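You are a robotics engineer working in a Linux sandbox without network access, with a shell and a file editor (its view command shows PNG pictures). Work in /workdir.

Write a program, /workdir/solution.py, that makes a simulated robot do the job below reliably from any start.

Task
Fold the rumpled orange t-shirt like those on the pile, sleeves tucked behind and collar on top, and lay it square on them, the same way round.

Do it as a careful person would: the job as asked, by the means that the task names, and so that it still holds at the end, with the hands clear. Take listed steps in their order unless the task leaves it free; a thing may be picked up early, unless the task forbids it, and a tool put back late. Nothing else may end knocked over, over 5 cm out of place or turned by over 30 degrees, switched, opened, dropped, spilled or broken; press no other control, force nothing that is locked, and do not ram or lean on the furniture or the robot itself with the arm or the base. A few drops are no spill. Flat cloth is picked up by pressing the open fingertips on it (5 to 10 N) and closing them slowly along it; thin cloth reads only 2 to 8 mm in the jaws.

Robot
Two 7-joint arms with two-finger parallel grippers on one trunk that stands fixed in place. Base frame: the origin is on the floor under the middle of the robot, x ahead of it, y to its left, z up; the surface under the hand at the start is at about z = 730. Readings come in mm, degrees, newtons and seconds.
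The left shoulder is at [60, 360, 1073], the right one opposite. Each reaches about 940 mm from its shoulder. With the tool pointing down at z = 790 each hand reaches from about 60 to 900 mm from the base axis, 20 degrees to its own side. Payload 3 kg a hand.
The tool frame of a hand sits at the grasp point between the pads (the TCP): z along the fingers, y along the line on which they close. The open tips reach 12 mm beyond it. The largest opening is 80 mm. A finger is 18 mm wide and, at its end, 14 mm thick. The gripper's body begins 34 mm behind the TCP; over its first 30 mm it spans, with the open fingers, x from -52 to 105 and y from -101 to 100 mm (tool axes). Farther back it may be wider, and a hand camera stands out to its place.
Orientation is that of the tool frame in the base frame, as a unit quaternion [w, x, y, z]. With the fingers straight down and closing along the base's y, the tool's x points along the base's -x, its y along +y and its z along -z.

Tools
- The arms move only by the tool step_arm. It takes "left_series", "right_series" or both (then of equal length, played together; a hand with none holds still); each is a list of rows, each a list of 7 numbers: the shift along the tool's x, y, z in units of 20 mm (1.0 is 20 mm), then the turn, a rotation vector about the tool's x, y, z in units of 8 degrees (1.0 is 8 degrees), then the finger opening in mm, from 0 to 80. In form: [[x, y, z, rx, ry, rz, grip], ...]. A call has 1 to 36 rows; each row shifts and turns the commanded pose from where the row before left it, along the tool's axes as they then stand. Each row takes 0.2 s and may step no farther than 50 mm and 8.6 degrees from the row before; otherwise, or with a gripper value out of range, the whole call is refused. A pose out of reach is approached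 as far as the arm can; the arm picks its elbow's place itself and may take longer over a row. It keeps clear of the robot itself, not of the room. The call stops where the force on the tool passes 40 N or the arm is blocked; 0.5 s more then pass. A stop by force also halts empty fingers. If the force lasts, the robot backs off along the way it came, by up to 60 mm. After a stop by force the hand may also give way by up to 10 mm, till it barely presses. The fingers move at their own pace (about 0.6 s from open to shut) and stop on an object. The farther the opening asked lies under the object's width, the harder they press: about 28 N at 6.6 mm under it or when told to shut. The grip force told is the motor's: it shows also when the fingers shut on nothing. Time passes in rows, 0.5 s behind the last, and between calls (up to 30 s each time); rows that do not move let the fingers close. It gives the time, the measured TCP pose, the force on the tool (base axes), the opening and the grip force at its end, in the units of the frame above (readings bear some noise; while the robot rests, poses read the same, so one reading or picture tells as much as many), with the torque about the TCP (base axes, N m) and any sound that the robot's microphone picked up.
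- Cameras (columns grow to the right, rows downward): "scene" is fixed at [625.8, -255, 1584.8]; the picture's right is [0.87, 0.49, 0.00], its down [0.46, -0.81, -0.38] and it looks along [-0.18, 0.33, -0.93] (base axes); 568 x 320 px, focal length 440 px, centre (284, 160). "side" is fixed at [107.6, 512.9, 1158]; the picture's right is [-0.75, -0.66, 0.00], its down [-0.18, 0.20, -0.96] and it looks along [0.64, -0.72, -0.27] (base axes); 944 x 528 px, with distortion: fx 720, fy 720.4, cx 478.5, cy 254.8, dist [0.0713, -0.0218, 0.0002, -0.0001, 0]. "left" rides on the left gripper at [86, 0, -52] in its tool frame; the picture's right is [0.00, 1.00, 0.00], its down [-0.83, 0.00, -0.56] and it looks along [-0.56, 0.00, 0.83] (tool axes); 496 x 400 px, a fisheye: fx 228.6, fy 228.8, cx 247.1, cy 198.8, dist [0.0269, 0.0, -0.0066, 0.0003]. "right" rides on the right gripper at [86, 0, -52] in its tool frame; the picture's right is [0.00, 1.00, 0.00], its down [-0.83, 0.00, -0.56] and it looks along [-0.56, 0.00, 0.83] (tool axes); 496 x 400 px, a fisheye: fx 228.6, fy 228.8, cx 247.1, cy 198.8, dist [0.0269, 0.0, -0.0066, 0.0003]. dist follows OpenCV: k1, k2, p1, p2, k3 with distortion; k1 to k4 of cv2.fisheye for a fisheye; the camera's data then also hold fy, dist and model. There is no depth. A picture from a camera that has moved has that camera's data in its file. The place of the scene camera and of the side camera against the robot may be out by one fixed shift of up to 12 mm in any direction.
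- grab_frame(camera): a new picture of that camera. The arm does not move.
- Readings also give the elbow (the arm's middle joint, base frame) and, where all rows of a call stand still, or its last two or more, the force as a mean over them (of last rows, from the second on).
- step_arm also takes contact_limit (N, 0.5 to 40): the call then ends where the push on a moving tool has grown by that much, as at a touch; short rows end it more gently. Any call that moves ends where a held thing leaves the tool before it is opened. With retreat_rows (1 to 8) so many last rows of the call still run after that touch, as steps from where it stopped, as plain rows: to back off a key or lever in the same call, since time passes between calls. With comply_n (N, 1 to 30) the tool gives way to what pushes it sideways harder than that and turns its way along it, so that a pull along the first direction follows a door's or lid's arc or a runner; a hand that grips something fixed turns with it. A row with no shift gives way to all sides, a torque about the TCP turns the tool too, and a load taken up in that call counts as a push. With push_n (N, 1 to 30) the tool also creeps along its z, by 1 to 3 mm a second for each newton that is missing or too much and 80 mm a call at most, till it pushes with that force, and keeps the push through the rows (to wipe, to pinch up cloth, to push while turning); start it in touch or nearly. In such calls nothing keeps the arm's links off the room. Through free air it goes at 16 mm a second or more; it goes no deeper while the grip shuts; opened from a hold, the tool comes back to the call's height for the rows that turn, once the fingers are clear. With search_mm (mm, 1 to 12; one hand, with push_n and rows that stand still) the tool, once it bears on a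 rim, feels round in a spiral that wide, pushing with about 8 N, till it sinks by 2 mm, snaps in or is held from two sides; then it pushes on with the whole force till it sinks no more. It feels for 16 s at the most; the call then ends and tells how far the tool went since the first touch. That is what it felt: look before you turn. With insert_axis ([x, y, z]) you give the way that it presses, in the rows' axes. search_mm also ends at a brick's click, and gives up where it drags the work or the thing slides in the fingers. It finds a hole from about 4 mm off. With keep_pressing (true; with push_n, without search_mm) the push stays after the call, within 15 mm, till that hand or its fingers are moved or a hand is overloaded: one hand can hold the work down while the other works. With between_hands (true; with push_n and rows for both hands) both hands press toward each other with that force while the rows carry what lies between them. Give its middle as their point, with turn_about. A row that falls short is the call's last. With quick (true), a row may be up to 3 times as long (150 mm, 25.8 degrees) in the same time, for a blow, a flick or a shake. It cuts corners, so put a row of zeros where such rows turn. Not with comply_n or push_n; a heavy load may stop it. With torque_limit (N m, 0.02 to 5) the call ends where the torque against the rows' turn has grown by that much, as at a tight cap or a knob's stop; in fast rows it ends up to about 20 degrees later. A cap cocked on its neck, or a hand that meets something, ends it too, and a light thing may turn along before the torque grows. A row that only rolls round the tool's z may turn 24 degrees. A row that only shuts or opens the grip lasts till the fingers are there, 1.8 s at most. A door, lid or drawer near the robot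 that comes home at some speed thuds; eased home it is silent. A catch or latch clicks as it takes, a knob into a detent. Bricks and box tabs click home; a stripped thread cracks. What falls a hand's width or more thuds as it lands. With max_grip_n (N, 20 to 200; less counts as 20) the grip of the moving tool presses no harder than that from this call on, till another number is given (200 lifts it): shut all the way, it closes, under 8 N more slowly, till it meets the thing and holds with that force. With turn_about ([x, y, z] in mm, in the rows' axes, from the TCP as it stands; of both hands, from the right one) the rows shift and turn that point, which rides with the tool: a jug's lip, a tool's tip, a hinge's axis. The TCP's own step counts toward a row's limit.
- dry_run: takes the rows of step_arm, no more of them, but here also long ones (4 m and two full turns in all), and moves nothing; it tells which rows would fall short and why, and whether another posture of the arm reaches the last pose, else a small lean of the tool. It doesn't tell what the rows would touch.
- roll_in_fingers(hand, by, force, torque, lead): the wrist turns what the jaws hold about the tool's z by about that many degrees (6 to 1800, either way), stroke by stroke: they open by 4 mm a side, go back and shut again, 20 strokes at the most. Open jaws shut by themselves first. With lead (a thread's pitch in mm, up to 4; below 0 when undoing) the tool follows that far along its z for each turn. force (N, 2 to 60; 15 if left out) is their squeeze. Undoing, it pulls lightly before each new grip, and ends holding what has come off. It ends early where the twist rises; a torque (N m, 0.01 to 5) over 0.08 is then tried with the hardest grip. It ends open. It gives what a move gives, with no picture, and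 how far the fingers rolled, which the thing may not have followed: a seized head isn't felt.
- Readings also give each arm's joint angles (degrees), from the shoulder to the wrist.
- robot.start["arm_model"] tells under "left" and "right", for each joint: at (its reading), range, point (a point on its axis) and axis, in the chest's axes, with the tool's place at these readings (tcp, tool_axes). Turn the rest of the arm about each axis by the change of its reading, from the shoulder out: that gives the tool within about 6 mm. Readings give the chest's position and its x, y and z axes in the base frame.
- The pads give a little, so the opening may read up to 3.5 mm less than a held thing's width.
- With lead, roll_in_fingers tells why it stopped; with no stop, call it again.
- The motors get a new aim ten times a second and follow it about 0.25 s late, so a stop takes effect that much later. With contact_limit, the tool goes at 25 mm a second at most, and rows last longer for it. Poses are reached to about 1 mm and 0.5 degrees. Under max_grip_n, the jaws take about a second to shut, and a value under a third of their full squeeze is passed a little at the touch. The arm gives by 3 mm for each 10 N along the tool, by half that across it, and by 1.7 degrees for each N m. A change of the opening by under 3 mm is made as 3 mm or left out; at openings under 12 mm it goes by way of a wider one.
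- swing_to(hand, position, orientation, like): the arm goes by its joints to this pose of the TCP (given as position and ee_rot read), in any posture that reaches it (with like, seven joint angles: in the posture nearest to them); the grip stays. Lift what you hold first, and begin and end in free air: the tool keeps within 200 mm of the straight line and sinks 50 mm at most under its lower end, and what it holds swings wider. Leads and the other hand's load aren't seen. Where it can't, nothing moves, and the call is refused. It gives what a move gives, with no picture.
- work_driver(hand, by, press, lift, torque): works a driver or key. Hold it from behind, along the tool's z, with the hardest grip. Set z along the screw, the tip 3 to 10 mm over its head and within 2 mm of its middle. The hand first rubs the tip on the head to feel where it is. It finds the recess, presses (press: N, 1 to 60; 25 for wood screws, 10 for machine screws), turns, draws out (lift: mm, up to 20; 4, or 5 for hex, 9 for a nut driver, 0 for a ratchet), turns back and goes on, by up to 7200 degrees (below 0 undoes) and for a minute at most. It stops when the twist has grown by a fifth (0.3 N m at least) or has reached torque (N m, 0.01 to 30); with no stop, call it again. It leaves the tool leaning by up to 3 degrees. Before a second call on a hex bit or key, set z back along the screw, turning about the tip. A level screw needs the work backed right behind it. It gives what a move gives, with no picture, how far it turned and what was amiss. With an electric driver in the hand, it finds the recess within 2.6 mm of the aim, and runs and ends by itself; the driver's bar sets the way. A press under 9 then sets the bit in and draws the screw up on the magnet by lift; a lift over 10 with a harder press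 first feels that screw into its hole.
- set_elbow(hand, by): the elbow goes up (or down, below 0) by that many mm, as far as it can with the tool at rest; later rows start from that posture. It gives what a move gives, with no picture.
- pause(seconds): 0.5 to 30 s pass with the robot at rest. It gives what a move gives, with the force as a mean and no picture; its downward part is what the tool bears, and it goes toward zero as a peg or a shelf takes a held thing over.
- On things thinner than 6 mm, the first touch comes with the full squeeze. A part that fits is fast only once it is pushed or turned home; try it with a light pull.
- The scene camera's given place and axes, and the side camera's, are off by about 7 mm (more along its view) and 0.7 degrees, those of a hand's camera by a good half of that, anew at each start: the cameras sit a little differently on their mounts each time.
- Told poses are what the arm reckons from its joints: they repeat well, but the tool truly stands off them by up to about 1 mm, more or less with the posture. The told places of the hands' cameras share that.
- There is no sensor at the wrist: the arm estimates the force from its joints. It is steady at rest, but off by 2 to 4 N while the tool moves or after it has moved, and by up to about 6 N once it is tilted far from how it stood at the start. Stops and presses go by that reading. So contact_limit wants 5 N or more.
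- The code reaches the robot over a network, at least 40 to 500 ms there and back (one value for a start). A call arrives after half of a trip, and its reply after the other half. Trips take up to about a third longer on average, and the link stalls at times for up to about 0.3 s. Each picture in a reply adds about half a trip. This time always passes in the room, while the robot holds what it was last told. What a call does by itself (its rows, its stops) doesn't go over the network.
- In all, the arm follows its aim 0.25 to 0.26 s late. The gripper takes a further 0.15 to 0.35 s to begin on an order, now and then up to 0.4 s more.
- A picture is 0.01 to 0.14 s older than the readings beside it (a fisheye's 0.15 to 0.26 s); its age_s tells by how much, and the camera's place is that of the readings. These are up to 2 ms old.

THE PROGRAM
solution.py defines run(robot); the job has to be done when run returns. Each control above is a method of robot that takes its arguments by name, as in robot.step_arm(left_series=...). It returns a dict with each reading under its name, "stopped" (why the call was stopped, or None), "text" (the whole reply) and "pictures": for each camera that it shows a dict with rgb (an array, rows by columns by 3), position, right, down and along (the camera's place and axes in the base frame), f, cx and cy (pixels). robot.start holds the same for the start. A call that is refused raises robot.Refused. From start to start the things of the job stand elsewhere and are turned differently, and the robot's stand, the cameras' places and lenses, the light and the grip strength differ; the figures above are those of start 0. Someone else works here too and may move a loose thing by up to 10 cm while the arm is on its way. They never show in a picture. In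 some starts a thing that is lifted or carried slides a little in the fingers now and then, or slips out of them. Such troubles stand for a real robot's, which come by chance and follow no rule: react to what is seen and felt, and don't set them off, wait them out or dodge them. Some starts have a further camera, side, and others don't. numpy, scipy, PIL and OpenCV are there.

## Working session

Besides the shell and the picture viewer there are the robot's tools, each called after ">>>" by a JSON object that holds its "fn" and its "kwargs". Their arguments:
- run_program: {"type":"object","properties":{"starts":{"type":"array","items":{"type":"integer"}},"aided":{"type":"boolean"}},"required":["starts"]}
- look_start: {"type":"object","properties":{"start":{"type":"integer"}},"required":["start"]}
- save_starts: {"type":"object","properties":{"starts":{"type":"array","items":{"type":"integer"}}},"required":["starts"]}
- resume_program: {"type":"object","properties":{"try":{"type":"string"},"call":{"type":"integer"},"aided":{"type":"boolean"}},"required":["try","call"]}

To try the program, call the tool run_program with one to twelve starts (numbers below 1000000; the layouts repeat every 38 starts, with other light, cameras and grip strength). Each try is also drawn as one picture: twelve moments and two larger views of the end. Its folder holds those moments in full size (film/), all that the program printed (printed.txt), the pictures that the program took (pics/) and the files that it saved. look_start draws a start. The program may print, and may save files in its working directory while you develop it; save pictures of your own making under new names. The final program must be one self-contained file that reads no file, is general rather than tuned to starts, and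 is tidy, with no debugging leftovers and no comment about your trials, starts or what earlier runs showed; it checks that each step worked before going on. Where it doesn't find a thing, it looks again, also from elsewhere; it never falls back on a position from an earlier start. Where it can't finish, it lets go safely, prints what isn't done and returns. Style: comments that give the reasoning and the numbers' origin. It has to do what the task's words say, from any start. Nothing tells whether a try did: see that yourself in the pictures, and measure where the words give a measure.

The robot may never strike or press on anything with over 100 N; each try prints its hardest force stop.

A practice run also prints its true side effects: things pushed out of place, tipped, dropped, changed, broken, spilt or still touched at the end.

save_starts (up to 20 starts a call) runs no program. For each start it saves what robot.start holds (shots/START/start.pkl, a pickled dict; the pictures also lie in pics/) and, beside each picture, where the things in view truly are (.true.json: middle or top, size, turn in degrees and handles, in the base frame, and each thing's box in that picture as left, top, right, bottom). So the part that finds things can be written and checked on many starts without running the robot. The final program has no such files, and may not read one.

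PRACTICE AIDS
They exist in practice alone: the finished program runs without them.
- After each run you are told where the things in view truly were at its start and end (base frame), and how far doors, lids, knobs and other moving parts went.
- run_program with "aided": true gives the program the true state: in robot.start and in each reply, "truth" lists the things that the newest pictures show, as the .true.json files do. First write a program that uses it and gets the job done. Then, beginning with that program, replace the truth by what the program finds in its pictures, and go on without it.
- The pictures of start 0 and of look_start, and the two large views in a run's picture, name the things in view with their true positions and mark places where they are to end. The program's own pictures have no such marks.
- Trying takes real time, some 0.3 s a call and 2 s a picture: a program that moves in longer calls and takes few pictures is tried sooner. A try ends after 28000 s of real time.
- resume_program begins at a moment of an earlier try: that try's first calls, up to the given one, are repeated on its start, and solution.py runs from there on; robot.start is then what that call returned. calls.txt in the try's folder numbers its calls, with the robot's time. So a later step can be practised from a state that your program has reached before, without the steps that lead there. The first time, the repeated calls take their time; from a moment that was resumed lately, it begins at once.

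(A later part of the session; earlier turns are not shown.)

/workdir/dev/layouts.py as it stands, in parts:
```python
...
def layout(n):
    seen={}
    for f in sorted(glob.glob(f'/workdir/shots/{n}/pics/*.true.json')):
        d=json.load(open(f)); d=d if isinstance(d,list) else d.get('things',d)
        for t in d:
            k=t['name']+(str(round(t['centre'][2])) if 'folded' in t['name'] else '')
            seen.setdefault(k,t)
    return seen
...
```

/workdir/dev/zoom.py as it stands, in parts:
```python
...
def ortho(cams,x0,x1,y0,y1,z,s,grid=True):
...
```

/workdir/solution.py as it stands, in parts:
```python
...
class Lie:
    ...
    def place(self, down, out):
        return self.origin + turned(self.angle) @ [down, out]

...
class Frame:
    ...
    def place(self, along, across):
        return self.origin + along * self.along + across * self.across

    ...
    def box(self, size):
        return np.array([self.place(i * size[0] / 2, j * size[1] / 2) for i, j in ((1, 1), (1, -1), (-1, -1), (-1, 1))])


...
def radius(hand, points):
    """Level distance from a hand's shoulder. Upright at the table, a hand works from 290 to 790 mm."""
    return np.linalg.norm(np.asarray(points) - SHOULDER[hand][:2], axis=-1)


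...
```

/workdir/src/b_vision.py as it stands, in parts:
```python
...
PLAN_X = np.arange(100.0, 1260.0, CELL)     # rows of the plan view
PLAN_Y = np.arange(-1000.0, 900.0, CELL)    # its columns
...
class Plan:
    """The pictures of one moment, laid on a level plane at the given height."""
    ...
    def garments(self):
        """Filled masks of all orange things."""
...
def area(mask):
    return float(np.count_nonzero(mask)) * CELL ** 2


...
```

View /workdir/view/b.jpg

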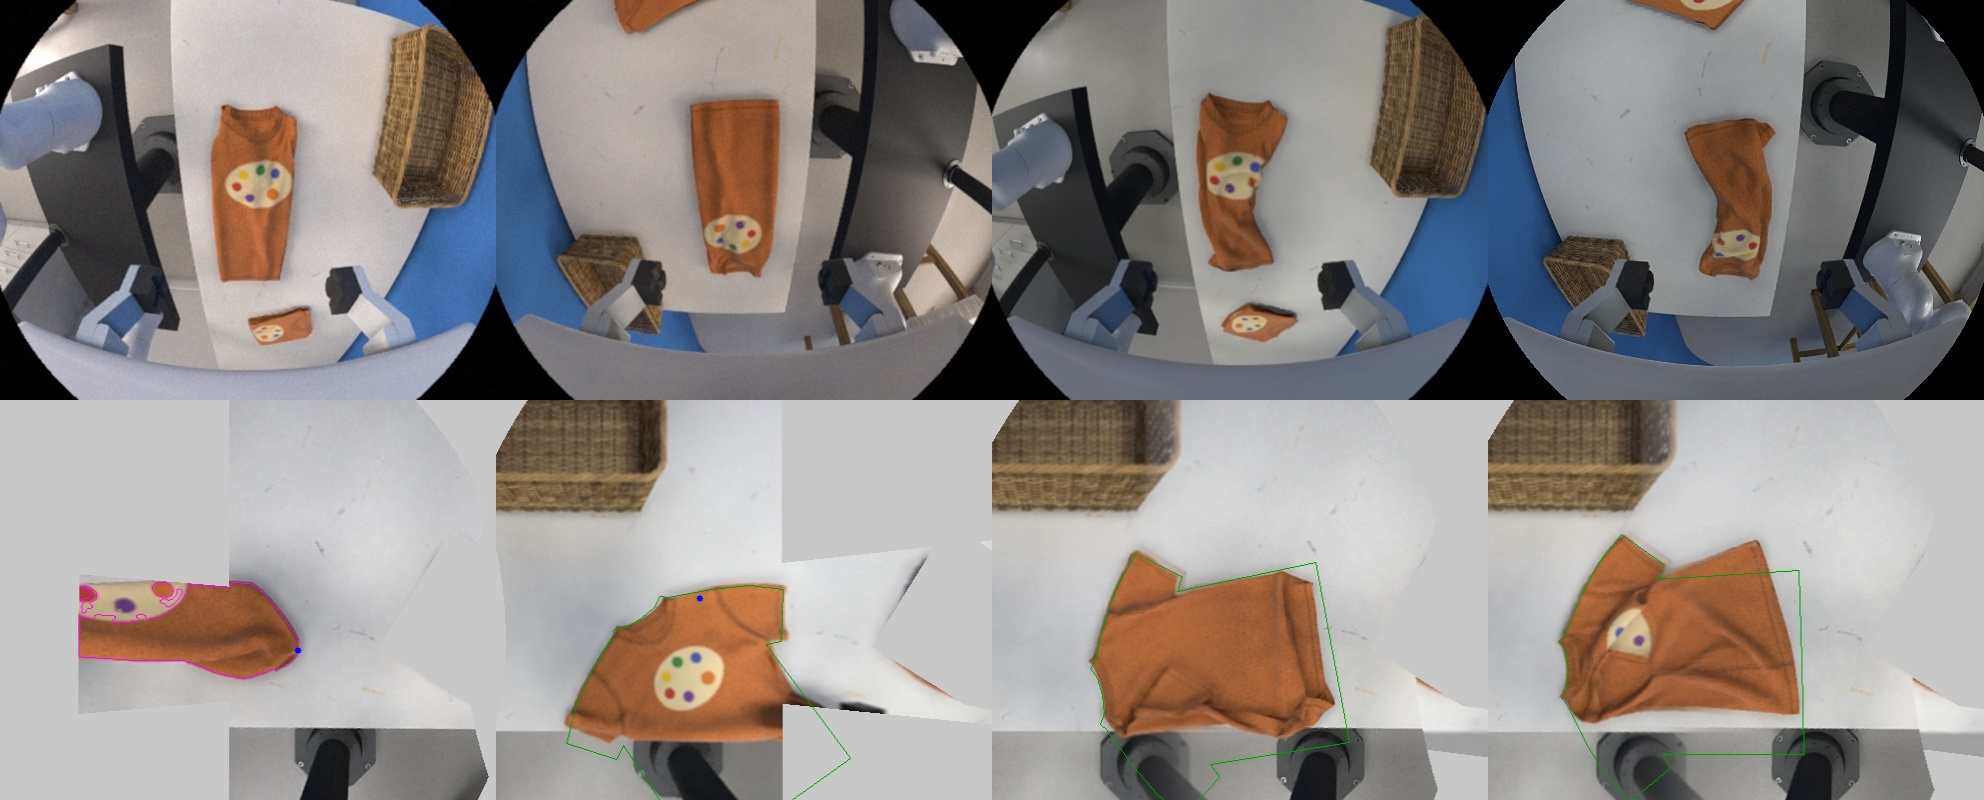

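```bash
cd /workdir && grep -h '^route\|^shove\|^pile\|^return' runs/015_start11/log.txt | cut -c1-150; echo; for n in 0 6 10 13 16; do echo == $n; grep -h '^shove\|^pile\|^return' runs/016_start$n/log.txt | cut -c1-150 | tr '\n' ';'; echo; done; cat > /tmp/lay.py <<'EOF'
import sys,runpy,numpy as np,os
sys.path.insert(0,'/workdir/dev'); from layouts import layout
os.chdir('/tmp/f')
g=runpy.run_path('/workdir/solution.py'); G=g['run'].__globals__; G.update(g); J=G['Job']; F=G['Frame']; radius=G['radius']
near=[340,432,456,280,324,380,186,386,296,342,190,488,300,335,240,336,384,190,240,404,386,450,390,284,290,246,240,294,190,238,388,342,390,406,400,336,382,346]
for n in range(38):
    L=layout(n); P=L['folded orange t-shirt761']; p=F(P['centre'][:2],P['yaw']+90); H=L['orange t-shirt']
    print(n,'near',near[n],'pile',p.origin.astype(int),int(p.angle),'left',round(p.box(G['PILE_SIZE'])[:,1].max()),'Lreach',round(radius('left',p.place(95,85))),'tip',np.array(H['own_corners'][3][:2]).astype(int))
for z in (796,1000,1236):
    print(z,[(l,next(r for r in range(990,300,-2) if G['spare_reach']('left',np.array([60.+r,360,z]),np.array([np.sin(np.radians(l)),0,-np.cos(np.radians(l))]))>8)) for l in (0,10,20,30,40,50,60,70)])
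EOF
python3 /tmp/lay.py
```

```text
pile [ 805. -303.] -28.3
route 1127 [(-41, 140), (0, 160)]
shove -41 140 right 16 [ 860. -449.  747.]
pile [ 759. -170.] -29.4
route 929 [(0, 160)]
shove 0 160 right 53 [ 895. -246.  747.]
pile [625. -93.] -29.4
route 0 []
return 260 -95 -1.1
route 504 [(90, np.float64(94.57431548519658)), (180, np.float64(259.73676777759516))]
shove 90 95 left 1 [696.  33. 747.]
return 266 15 -5.6
route 336 [(180, np.float64(265.7726880559258))]
shove 180 266 right 0 [443. -78. 747.]

== 0
pile [ 684. -356.] 1.3;shove 0 180 right 0 [ 840. -352.  747.];pile [ 500. -364.] 1.3;return 184 4 0.0;shove 180 184 right 23 [ 340. -367.  747.];
== 6
pile [ 489. -539.] 9.1;shove -90 180 right 0 [ 511. -678.  747.];pile [ 455. -359.] 12.0;return -4 -183 2.9;shove 90 183 right 0 [ 425. -217.  747.];return 2 5 -0.4;
== 10
pile [ 385. -314.] -3.3;shove -90 120 right 0 [ 376. -455.  747.];pile [ 387. -193.] 0.7;shove 180 80 left 1 [ 231. -195.  747.];pile [ 471. -182.] 4.2;return -96 -126 7.5;shove 0 96 right 0 [ 630. -170.  747.];return -9 -125 8.3;shove 90 125 right 0 [370. -44. 747.];return -5 -4 4.9;
== 13
pile [ 653. -582.] 15.7;shove -90 260 right 0 [ 691. -718.  747.];pile [ 577. -326.] 19.1;return -12 -267 3.4;shove 90 267 right 0 [ 529. -189.  747.];return -10 2 -3.7;
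== 16
pile [ 572. -428.] 0.2;shove -41 100 right 0 [ 690. -530.  747.];pile [ 497. -362.] 1.5;return 73 -69 1.3;shove 90 69 right 0 [ 493. -216.  747.];return 74 -3 -1.6;shove 180 74 right 20 [ 338. -420.  747.];return -1 -10 -1.6;
0 near 340 pile [ 686 -355] 1 left -245 Lreach 955 tip [650  91]
1 near 432 pile [ 703 -377] 31 left -222 Lreach 917 tip [600 134]
2 near 456 pile [ 668 -204] -28 left -52 Lreach 906 tip [621 253]
3 near 280 pile [ 583 -421] 18 left -281 Lreach 891 tip [578  61]
4 near 324 pile [ 672 -410] -18 left -270 Lreach 1023 tip [634  -7]
5 near 380 pile [ 625 -501] 5 left -383 Lreach 1008 tip [599 -62]
6 near 186 pile [ 484 -540] 10 left -413 Lreach 945 tip [403 -63]
7 near 386 pile [ 614 -321] -31 left -166 Lreach 945 tip [654  93]
8 near 296 pile [ 668 -239] -2 left -127 Lreach 875 tip [579 200]
9 near 342 pile [ 682 -355] -5 left -237 Lreach 965 tip [558 212]
10 near 190 pile [ 381 -311] -3 left -197 Lreach 725 tip [422 189]
11 near 488 pile [ 801 -301] -28 left -149 Lreach 1070 tip [693 219]Traceback (most recent call last):
  File "/tmp/lay.py", line 7, in <module>
    L=layout(n); P=L['folded orange t-shirt761']; p=F(P['centre'][:2],P['yaw']+90); H=L['orange t-shirt']
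                   ~^^^^^^^^^^^^^^^^^^^^^^^^^^^^
KeyError: 'folded orange t-shirt761'
```

```bash
cd /workdir && sed -i "s/P=L\['folded orange t-shirt761'\]; p=F/P=max((t for k,t in L.items() if 'folded' in k),key=lambda t:t['centre'][2],default=dict(centre=[0,0,0],yaw=0)); p=F/" /tmp/lay.py && python3 /tmp/lay.py | tail -n +13
```

```text
12 near 300 pile [0 0] 90 left 122 Lreach 302 tip [554 -22]
13 near 335 pile [ 650 -586] 16 left -449 Lreach 1065 tip [635 -60]
14 near 240 pile [ 490 -420] -8 left -297 Lreach 889 tip [555  29]
15 near 336 pile [ 576 -468] 14 left -334 Lreach 931 tip [655  99]
16 near 384 pile [ 568 -424] 1 left -314 Lreach 921 tip [779 -20]
17 near 190 pile [ 405 -424] 21 left -280 Lreach 782 tip [463  64]
18 near 240 pile [ 482 -465] -22 left -320 Lreach 951 tip [515 -49]
19 near 404 pile [ 733 -364] 12 left -233 Lreach 972 tip [729  86]
20 near 386 pile [ 638 -348] -3 left -234 Lreach 924 tip [645 162]
21 near 450 pile [ 760 -403] 16 left -266 Lreach 1009 tip [668 193]
22 near 390 pile [ 746 -331] -27 left -180 Lreach 1043 tip [680 217]
23 near 284 pile [ 588 -497] -19 left -356 Lreach 1034 tip [475  21]
24 near 290 pile [ 668 -465] -16 left -328 Lreach 1056 tip [622  60]
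25 near 246 pile [ 459 -276] -28 left -124 Lreach 800 tip [407 132]
26 near 240 pile [ 479 -245] 10 left -118 Lreach 709 tip [573 197]
27 near 294 pile [ 626 -390] -18 left -250 Lreach 977 tip [538 161]
28 near 190 pile [ 391 -209] -12 left -78 Lreach 671 tip [490 195]
29 near 238 pile [ 580 -500] -11 left -371 Lreach 1014 tip [432 103]
30 near 388 pile [ 763 -345] -2 left -233 Lreach 1015 tip [621 163]
31 near 342 pile [ 631 -445] -7 left -323 Lreach 996 tip [565 175]
32 near 390 pile [ 718 -432] -27 left -281 Lreach 1089 tip [592  29]
33 near 406 pile [ 749 -349] -29 left -196 Lreach 1061 tip [689  84]
34 near 400 pile [ 592 -444] 19 left -303 Lreach 913 tip [649 142]
35 near 336 pile [ 680 -269] -20 left -126 Lreach 940 tip [576 222]
36 near 382 pile [ 692 -453] 24 left -305 Lreach 976 tip [683 156]
37 near 346 pile [ 647 -403] 8 left -280 Lreach 944 tip [649  61]
796 [(0, 794), (10, 828), (20, 854), (30, 876), (40, 888), (50, 892), (60, 888), (70, 874)]
1000 [(0, 786), (10, 824), (20, 858), (30, 886), (40, 910), (50, 926), (60, 932), (70, 930)]
1236 [(0, 694), (10, 740), (20, 784), (30, 824), (40, 860), (50, 888), (60, 908), (70, 918)]
```

```bash
cd /workdir && cat dev/zoom.py; cat runs/016_start3/pics/077_left.json | head -c 900; cat > dev/cam.py <<'EOF'
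import json,cv2,numpy as np,glob
def cam(f):
    d=json.load(open(f[:-4]+'.json')); c={k:(np.array(v) if isinstance(v,list) else v) for k,v in d.items()}
    c['rgb']=cv2.imread(f)[:,:,::-1].copy(); return c
EOF
```

```text
"zoomed plan views from saved cameras: zoom.py NCOLS x0 x1 y0 y1 z scale pkls..."
import sys,glob,pickle,numpy as np,cv2
src=open('/workdir/src/a_motion.py').read()+open('/workdir/src/b_vision.py').read()
exec(src)
def ortho(cams,x0,x1,y0,y1,z,s,grid=True):
    X=np.arange(x1,x0,-1/s); Y=np.arange(y1,y0,-1/s)
    g=np.stack(np.broadcast_arrays(X[:,None],Y[None],z),-1).astype(np.float32)
    tot=0;w=0
    for c in cams:
        u,v,free=project(c,g)
        col=cv2.remap(balanced(c['rgb']),u.astype(np.float32),v.astype(np.float32),cv2.INTER_CUBIC)
        ray=g-c['position']; sh=free*(ray[...,2]**2/np.sum(ray**2,-1))**6
        tot=tot+col*sh[...,None]; w=w+sh
    im=np.clip(tot/np.maximum(w,1e-9)[...,None]*230,0,255).astype(np.uint8)[:,:,::-1].copy()
    if grid:
        for x in np.arange(np.ceil(x0/50)*50,x1,50):
            r=int((x1-x)*s); cv2.line(im,(0,r),(12,r),(0,0,0),1); cv2.putText(im,str(int(x)),(14,r+4),0,0.35,(0,0,0),1)
            for y in np.arange(np.ceil(y0/50)*50,y1,50): cv2.circle(im,(int((y1-y)*s),r),1,(255,0,0),-1)
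        for y in np.arange(np.ceil(y0/50)*50,y1,50):
            c=int((y1-y)*s); cv2.putText(im,str(int(y)),(c-12,im.shape[0]-4),0,0.35,(0,0,0),1)
    return im
if __name__=='__main__':
    n=int(sys.argv[1]); x0,x1,y0,y1,z,s=map(float,sys.argv[2:8])
    fs=[f for a in sys.argv[8:] for f in sorted(glob.glob(a))]
    ims=[]
    for f in fs:
        im=ortho(pickle.load(open(f,'rb')),x0,x1,y0,y1,z,s); cv2.putText(im,f[-30:],(40,14),0,0.45,(0,120,0),1); ims.append(im)
    while len(ims)%n: ims.append(ims[0]*0)
    cv2.imwrite('/workdir/view/a.jpg',np.vstack([np.hstack(ims[i:i+n]) for i in range(0,len(ims),n)]),[1,90])
{"position": [439.8, 386.9, 1189.1], "right": [1.0, 0.0049, 0.0036], "down": [0.0026, -0.8712, 0.4909], "along": [0.0056, -0.4909, -0.8712], "f": 228.6, "cx": 247.1, "cy": 198.8, "fy": 228.8, "dist": [0.0269, 0.0, -0.0066, 0.0003], "model": "fisheye", "age_s": 0.192}
```

```bash
cd /workdir && cat > /tmp/t.py <<'EOF'
import sys; sys.path.insert(0,'/workdir/dev')
from zoom import *
from cam import cam
cams=[cam('/workdir/runs/016_start3/pics/077_left.png'),cam('/workdir/runs/016_start3/pics/078_right.png')]
plan=Plan(cams,740.)
r=(PLAN_X>300)&(PLAN_X<620); c=(PLAN_Y>-200)&(PLAN_Y<420)
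cut=lambda a:cv2.resize(a[r][:,c][::-1,::-1].astype(np.uint8),None,fx=2,fy=2,interpolation=cv2.INTER_NEAREST)
g=plan.garments()
m=np.dstack([plan.cream*255,max(g,key=area)*160,plan.orange*255])
a=np.hstack([cut(np.clip(plan.colour[:,:,::-1]*220,0,255)),cut(m),cut(np.dstack([np.clip(plan.red*400,0,255)]*3))])
ims=[a]
row=[]
for n in (6,13,2):
    cs=pickle.load(open(f'/workdir/runs/016_start{n}/d01_survey.pkl','rb'))
    row.append(ortho(cs,100,1250,-950,950,730.,0.326))
b=np.hstack(row); b=cv2.resize(b,(a.shape[1],b.shape[0]))
cv2.imwrite('/workdir/view/a.jpg',np.vstack([a,b]))
print([area(x) for x in g])
EOF
python3 /tmp/t.py
```

```text
[27208.0, 67736.0]
```

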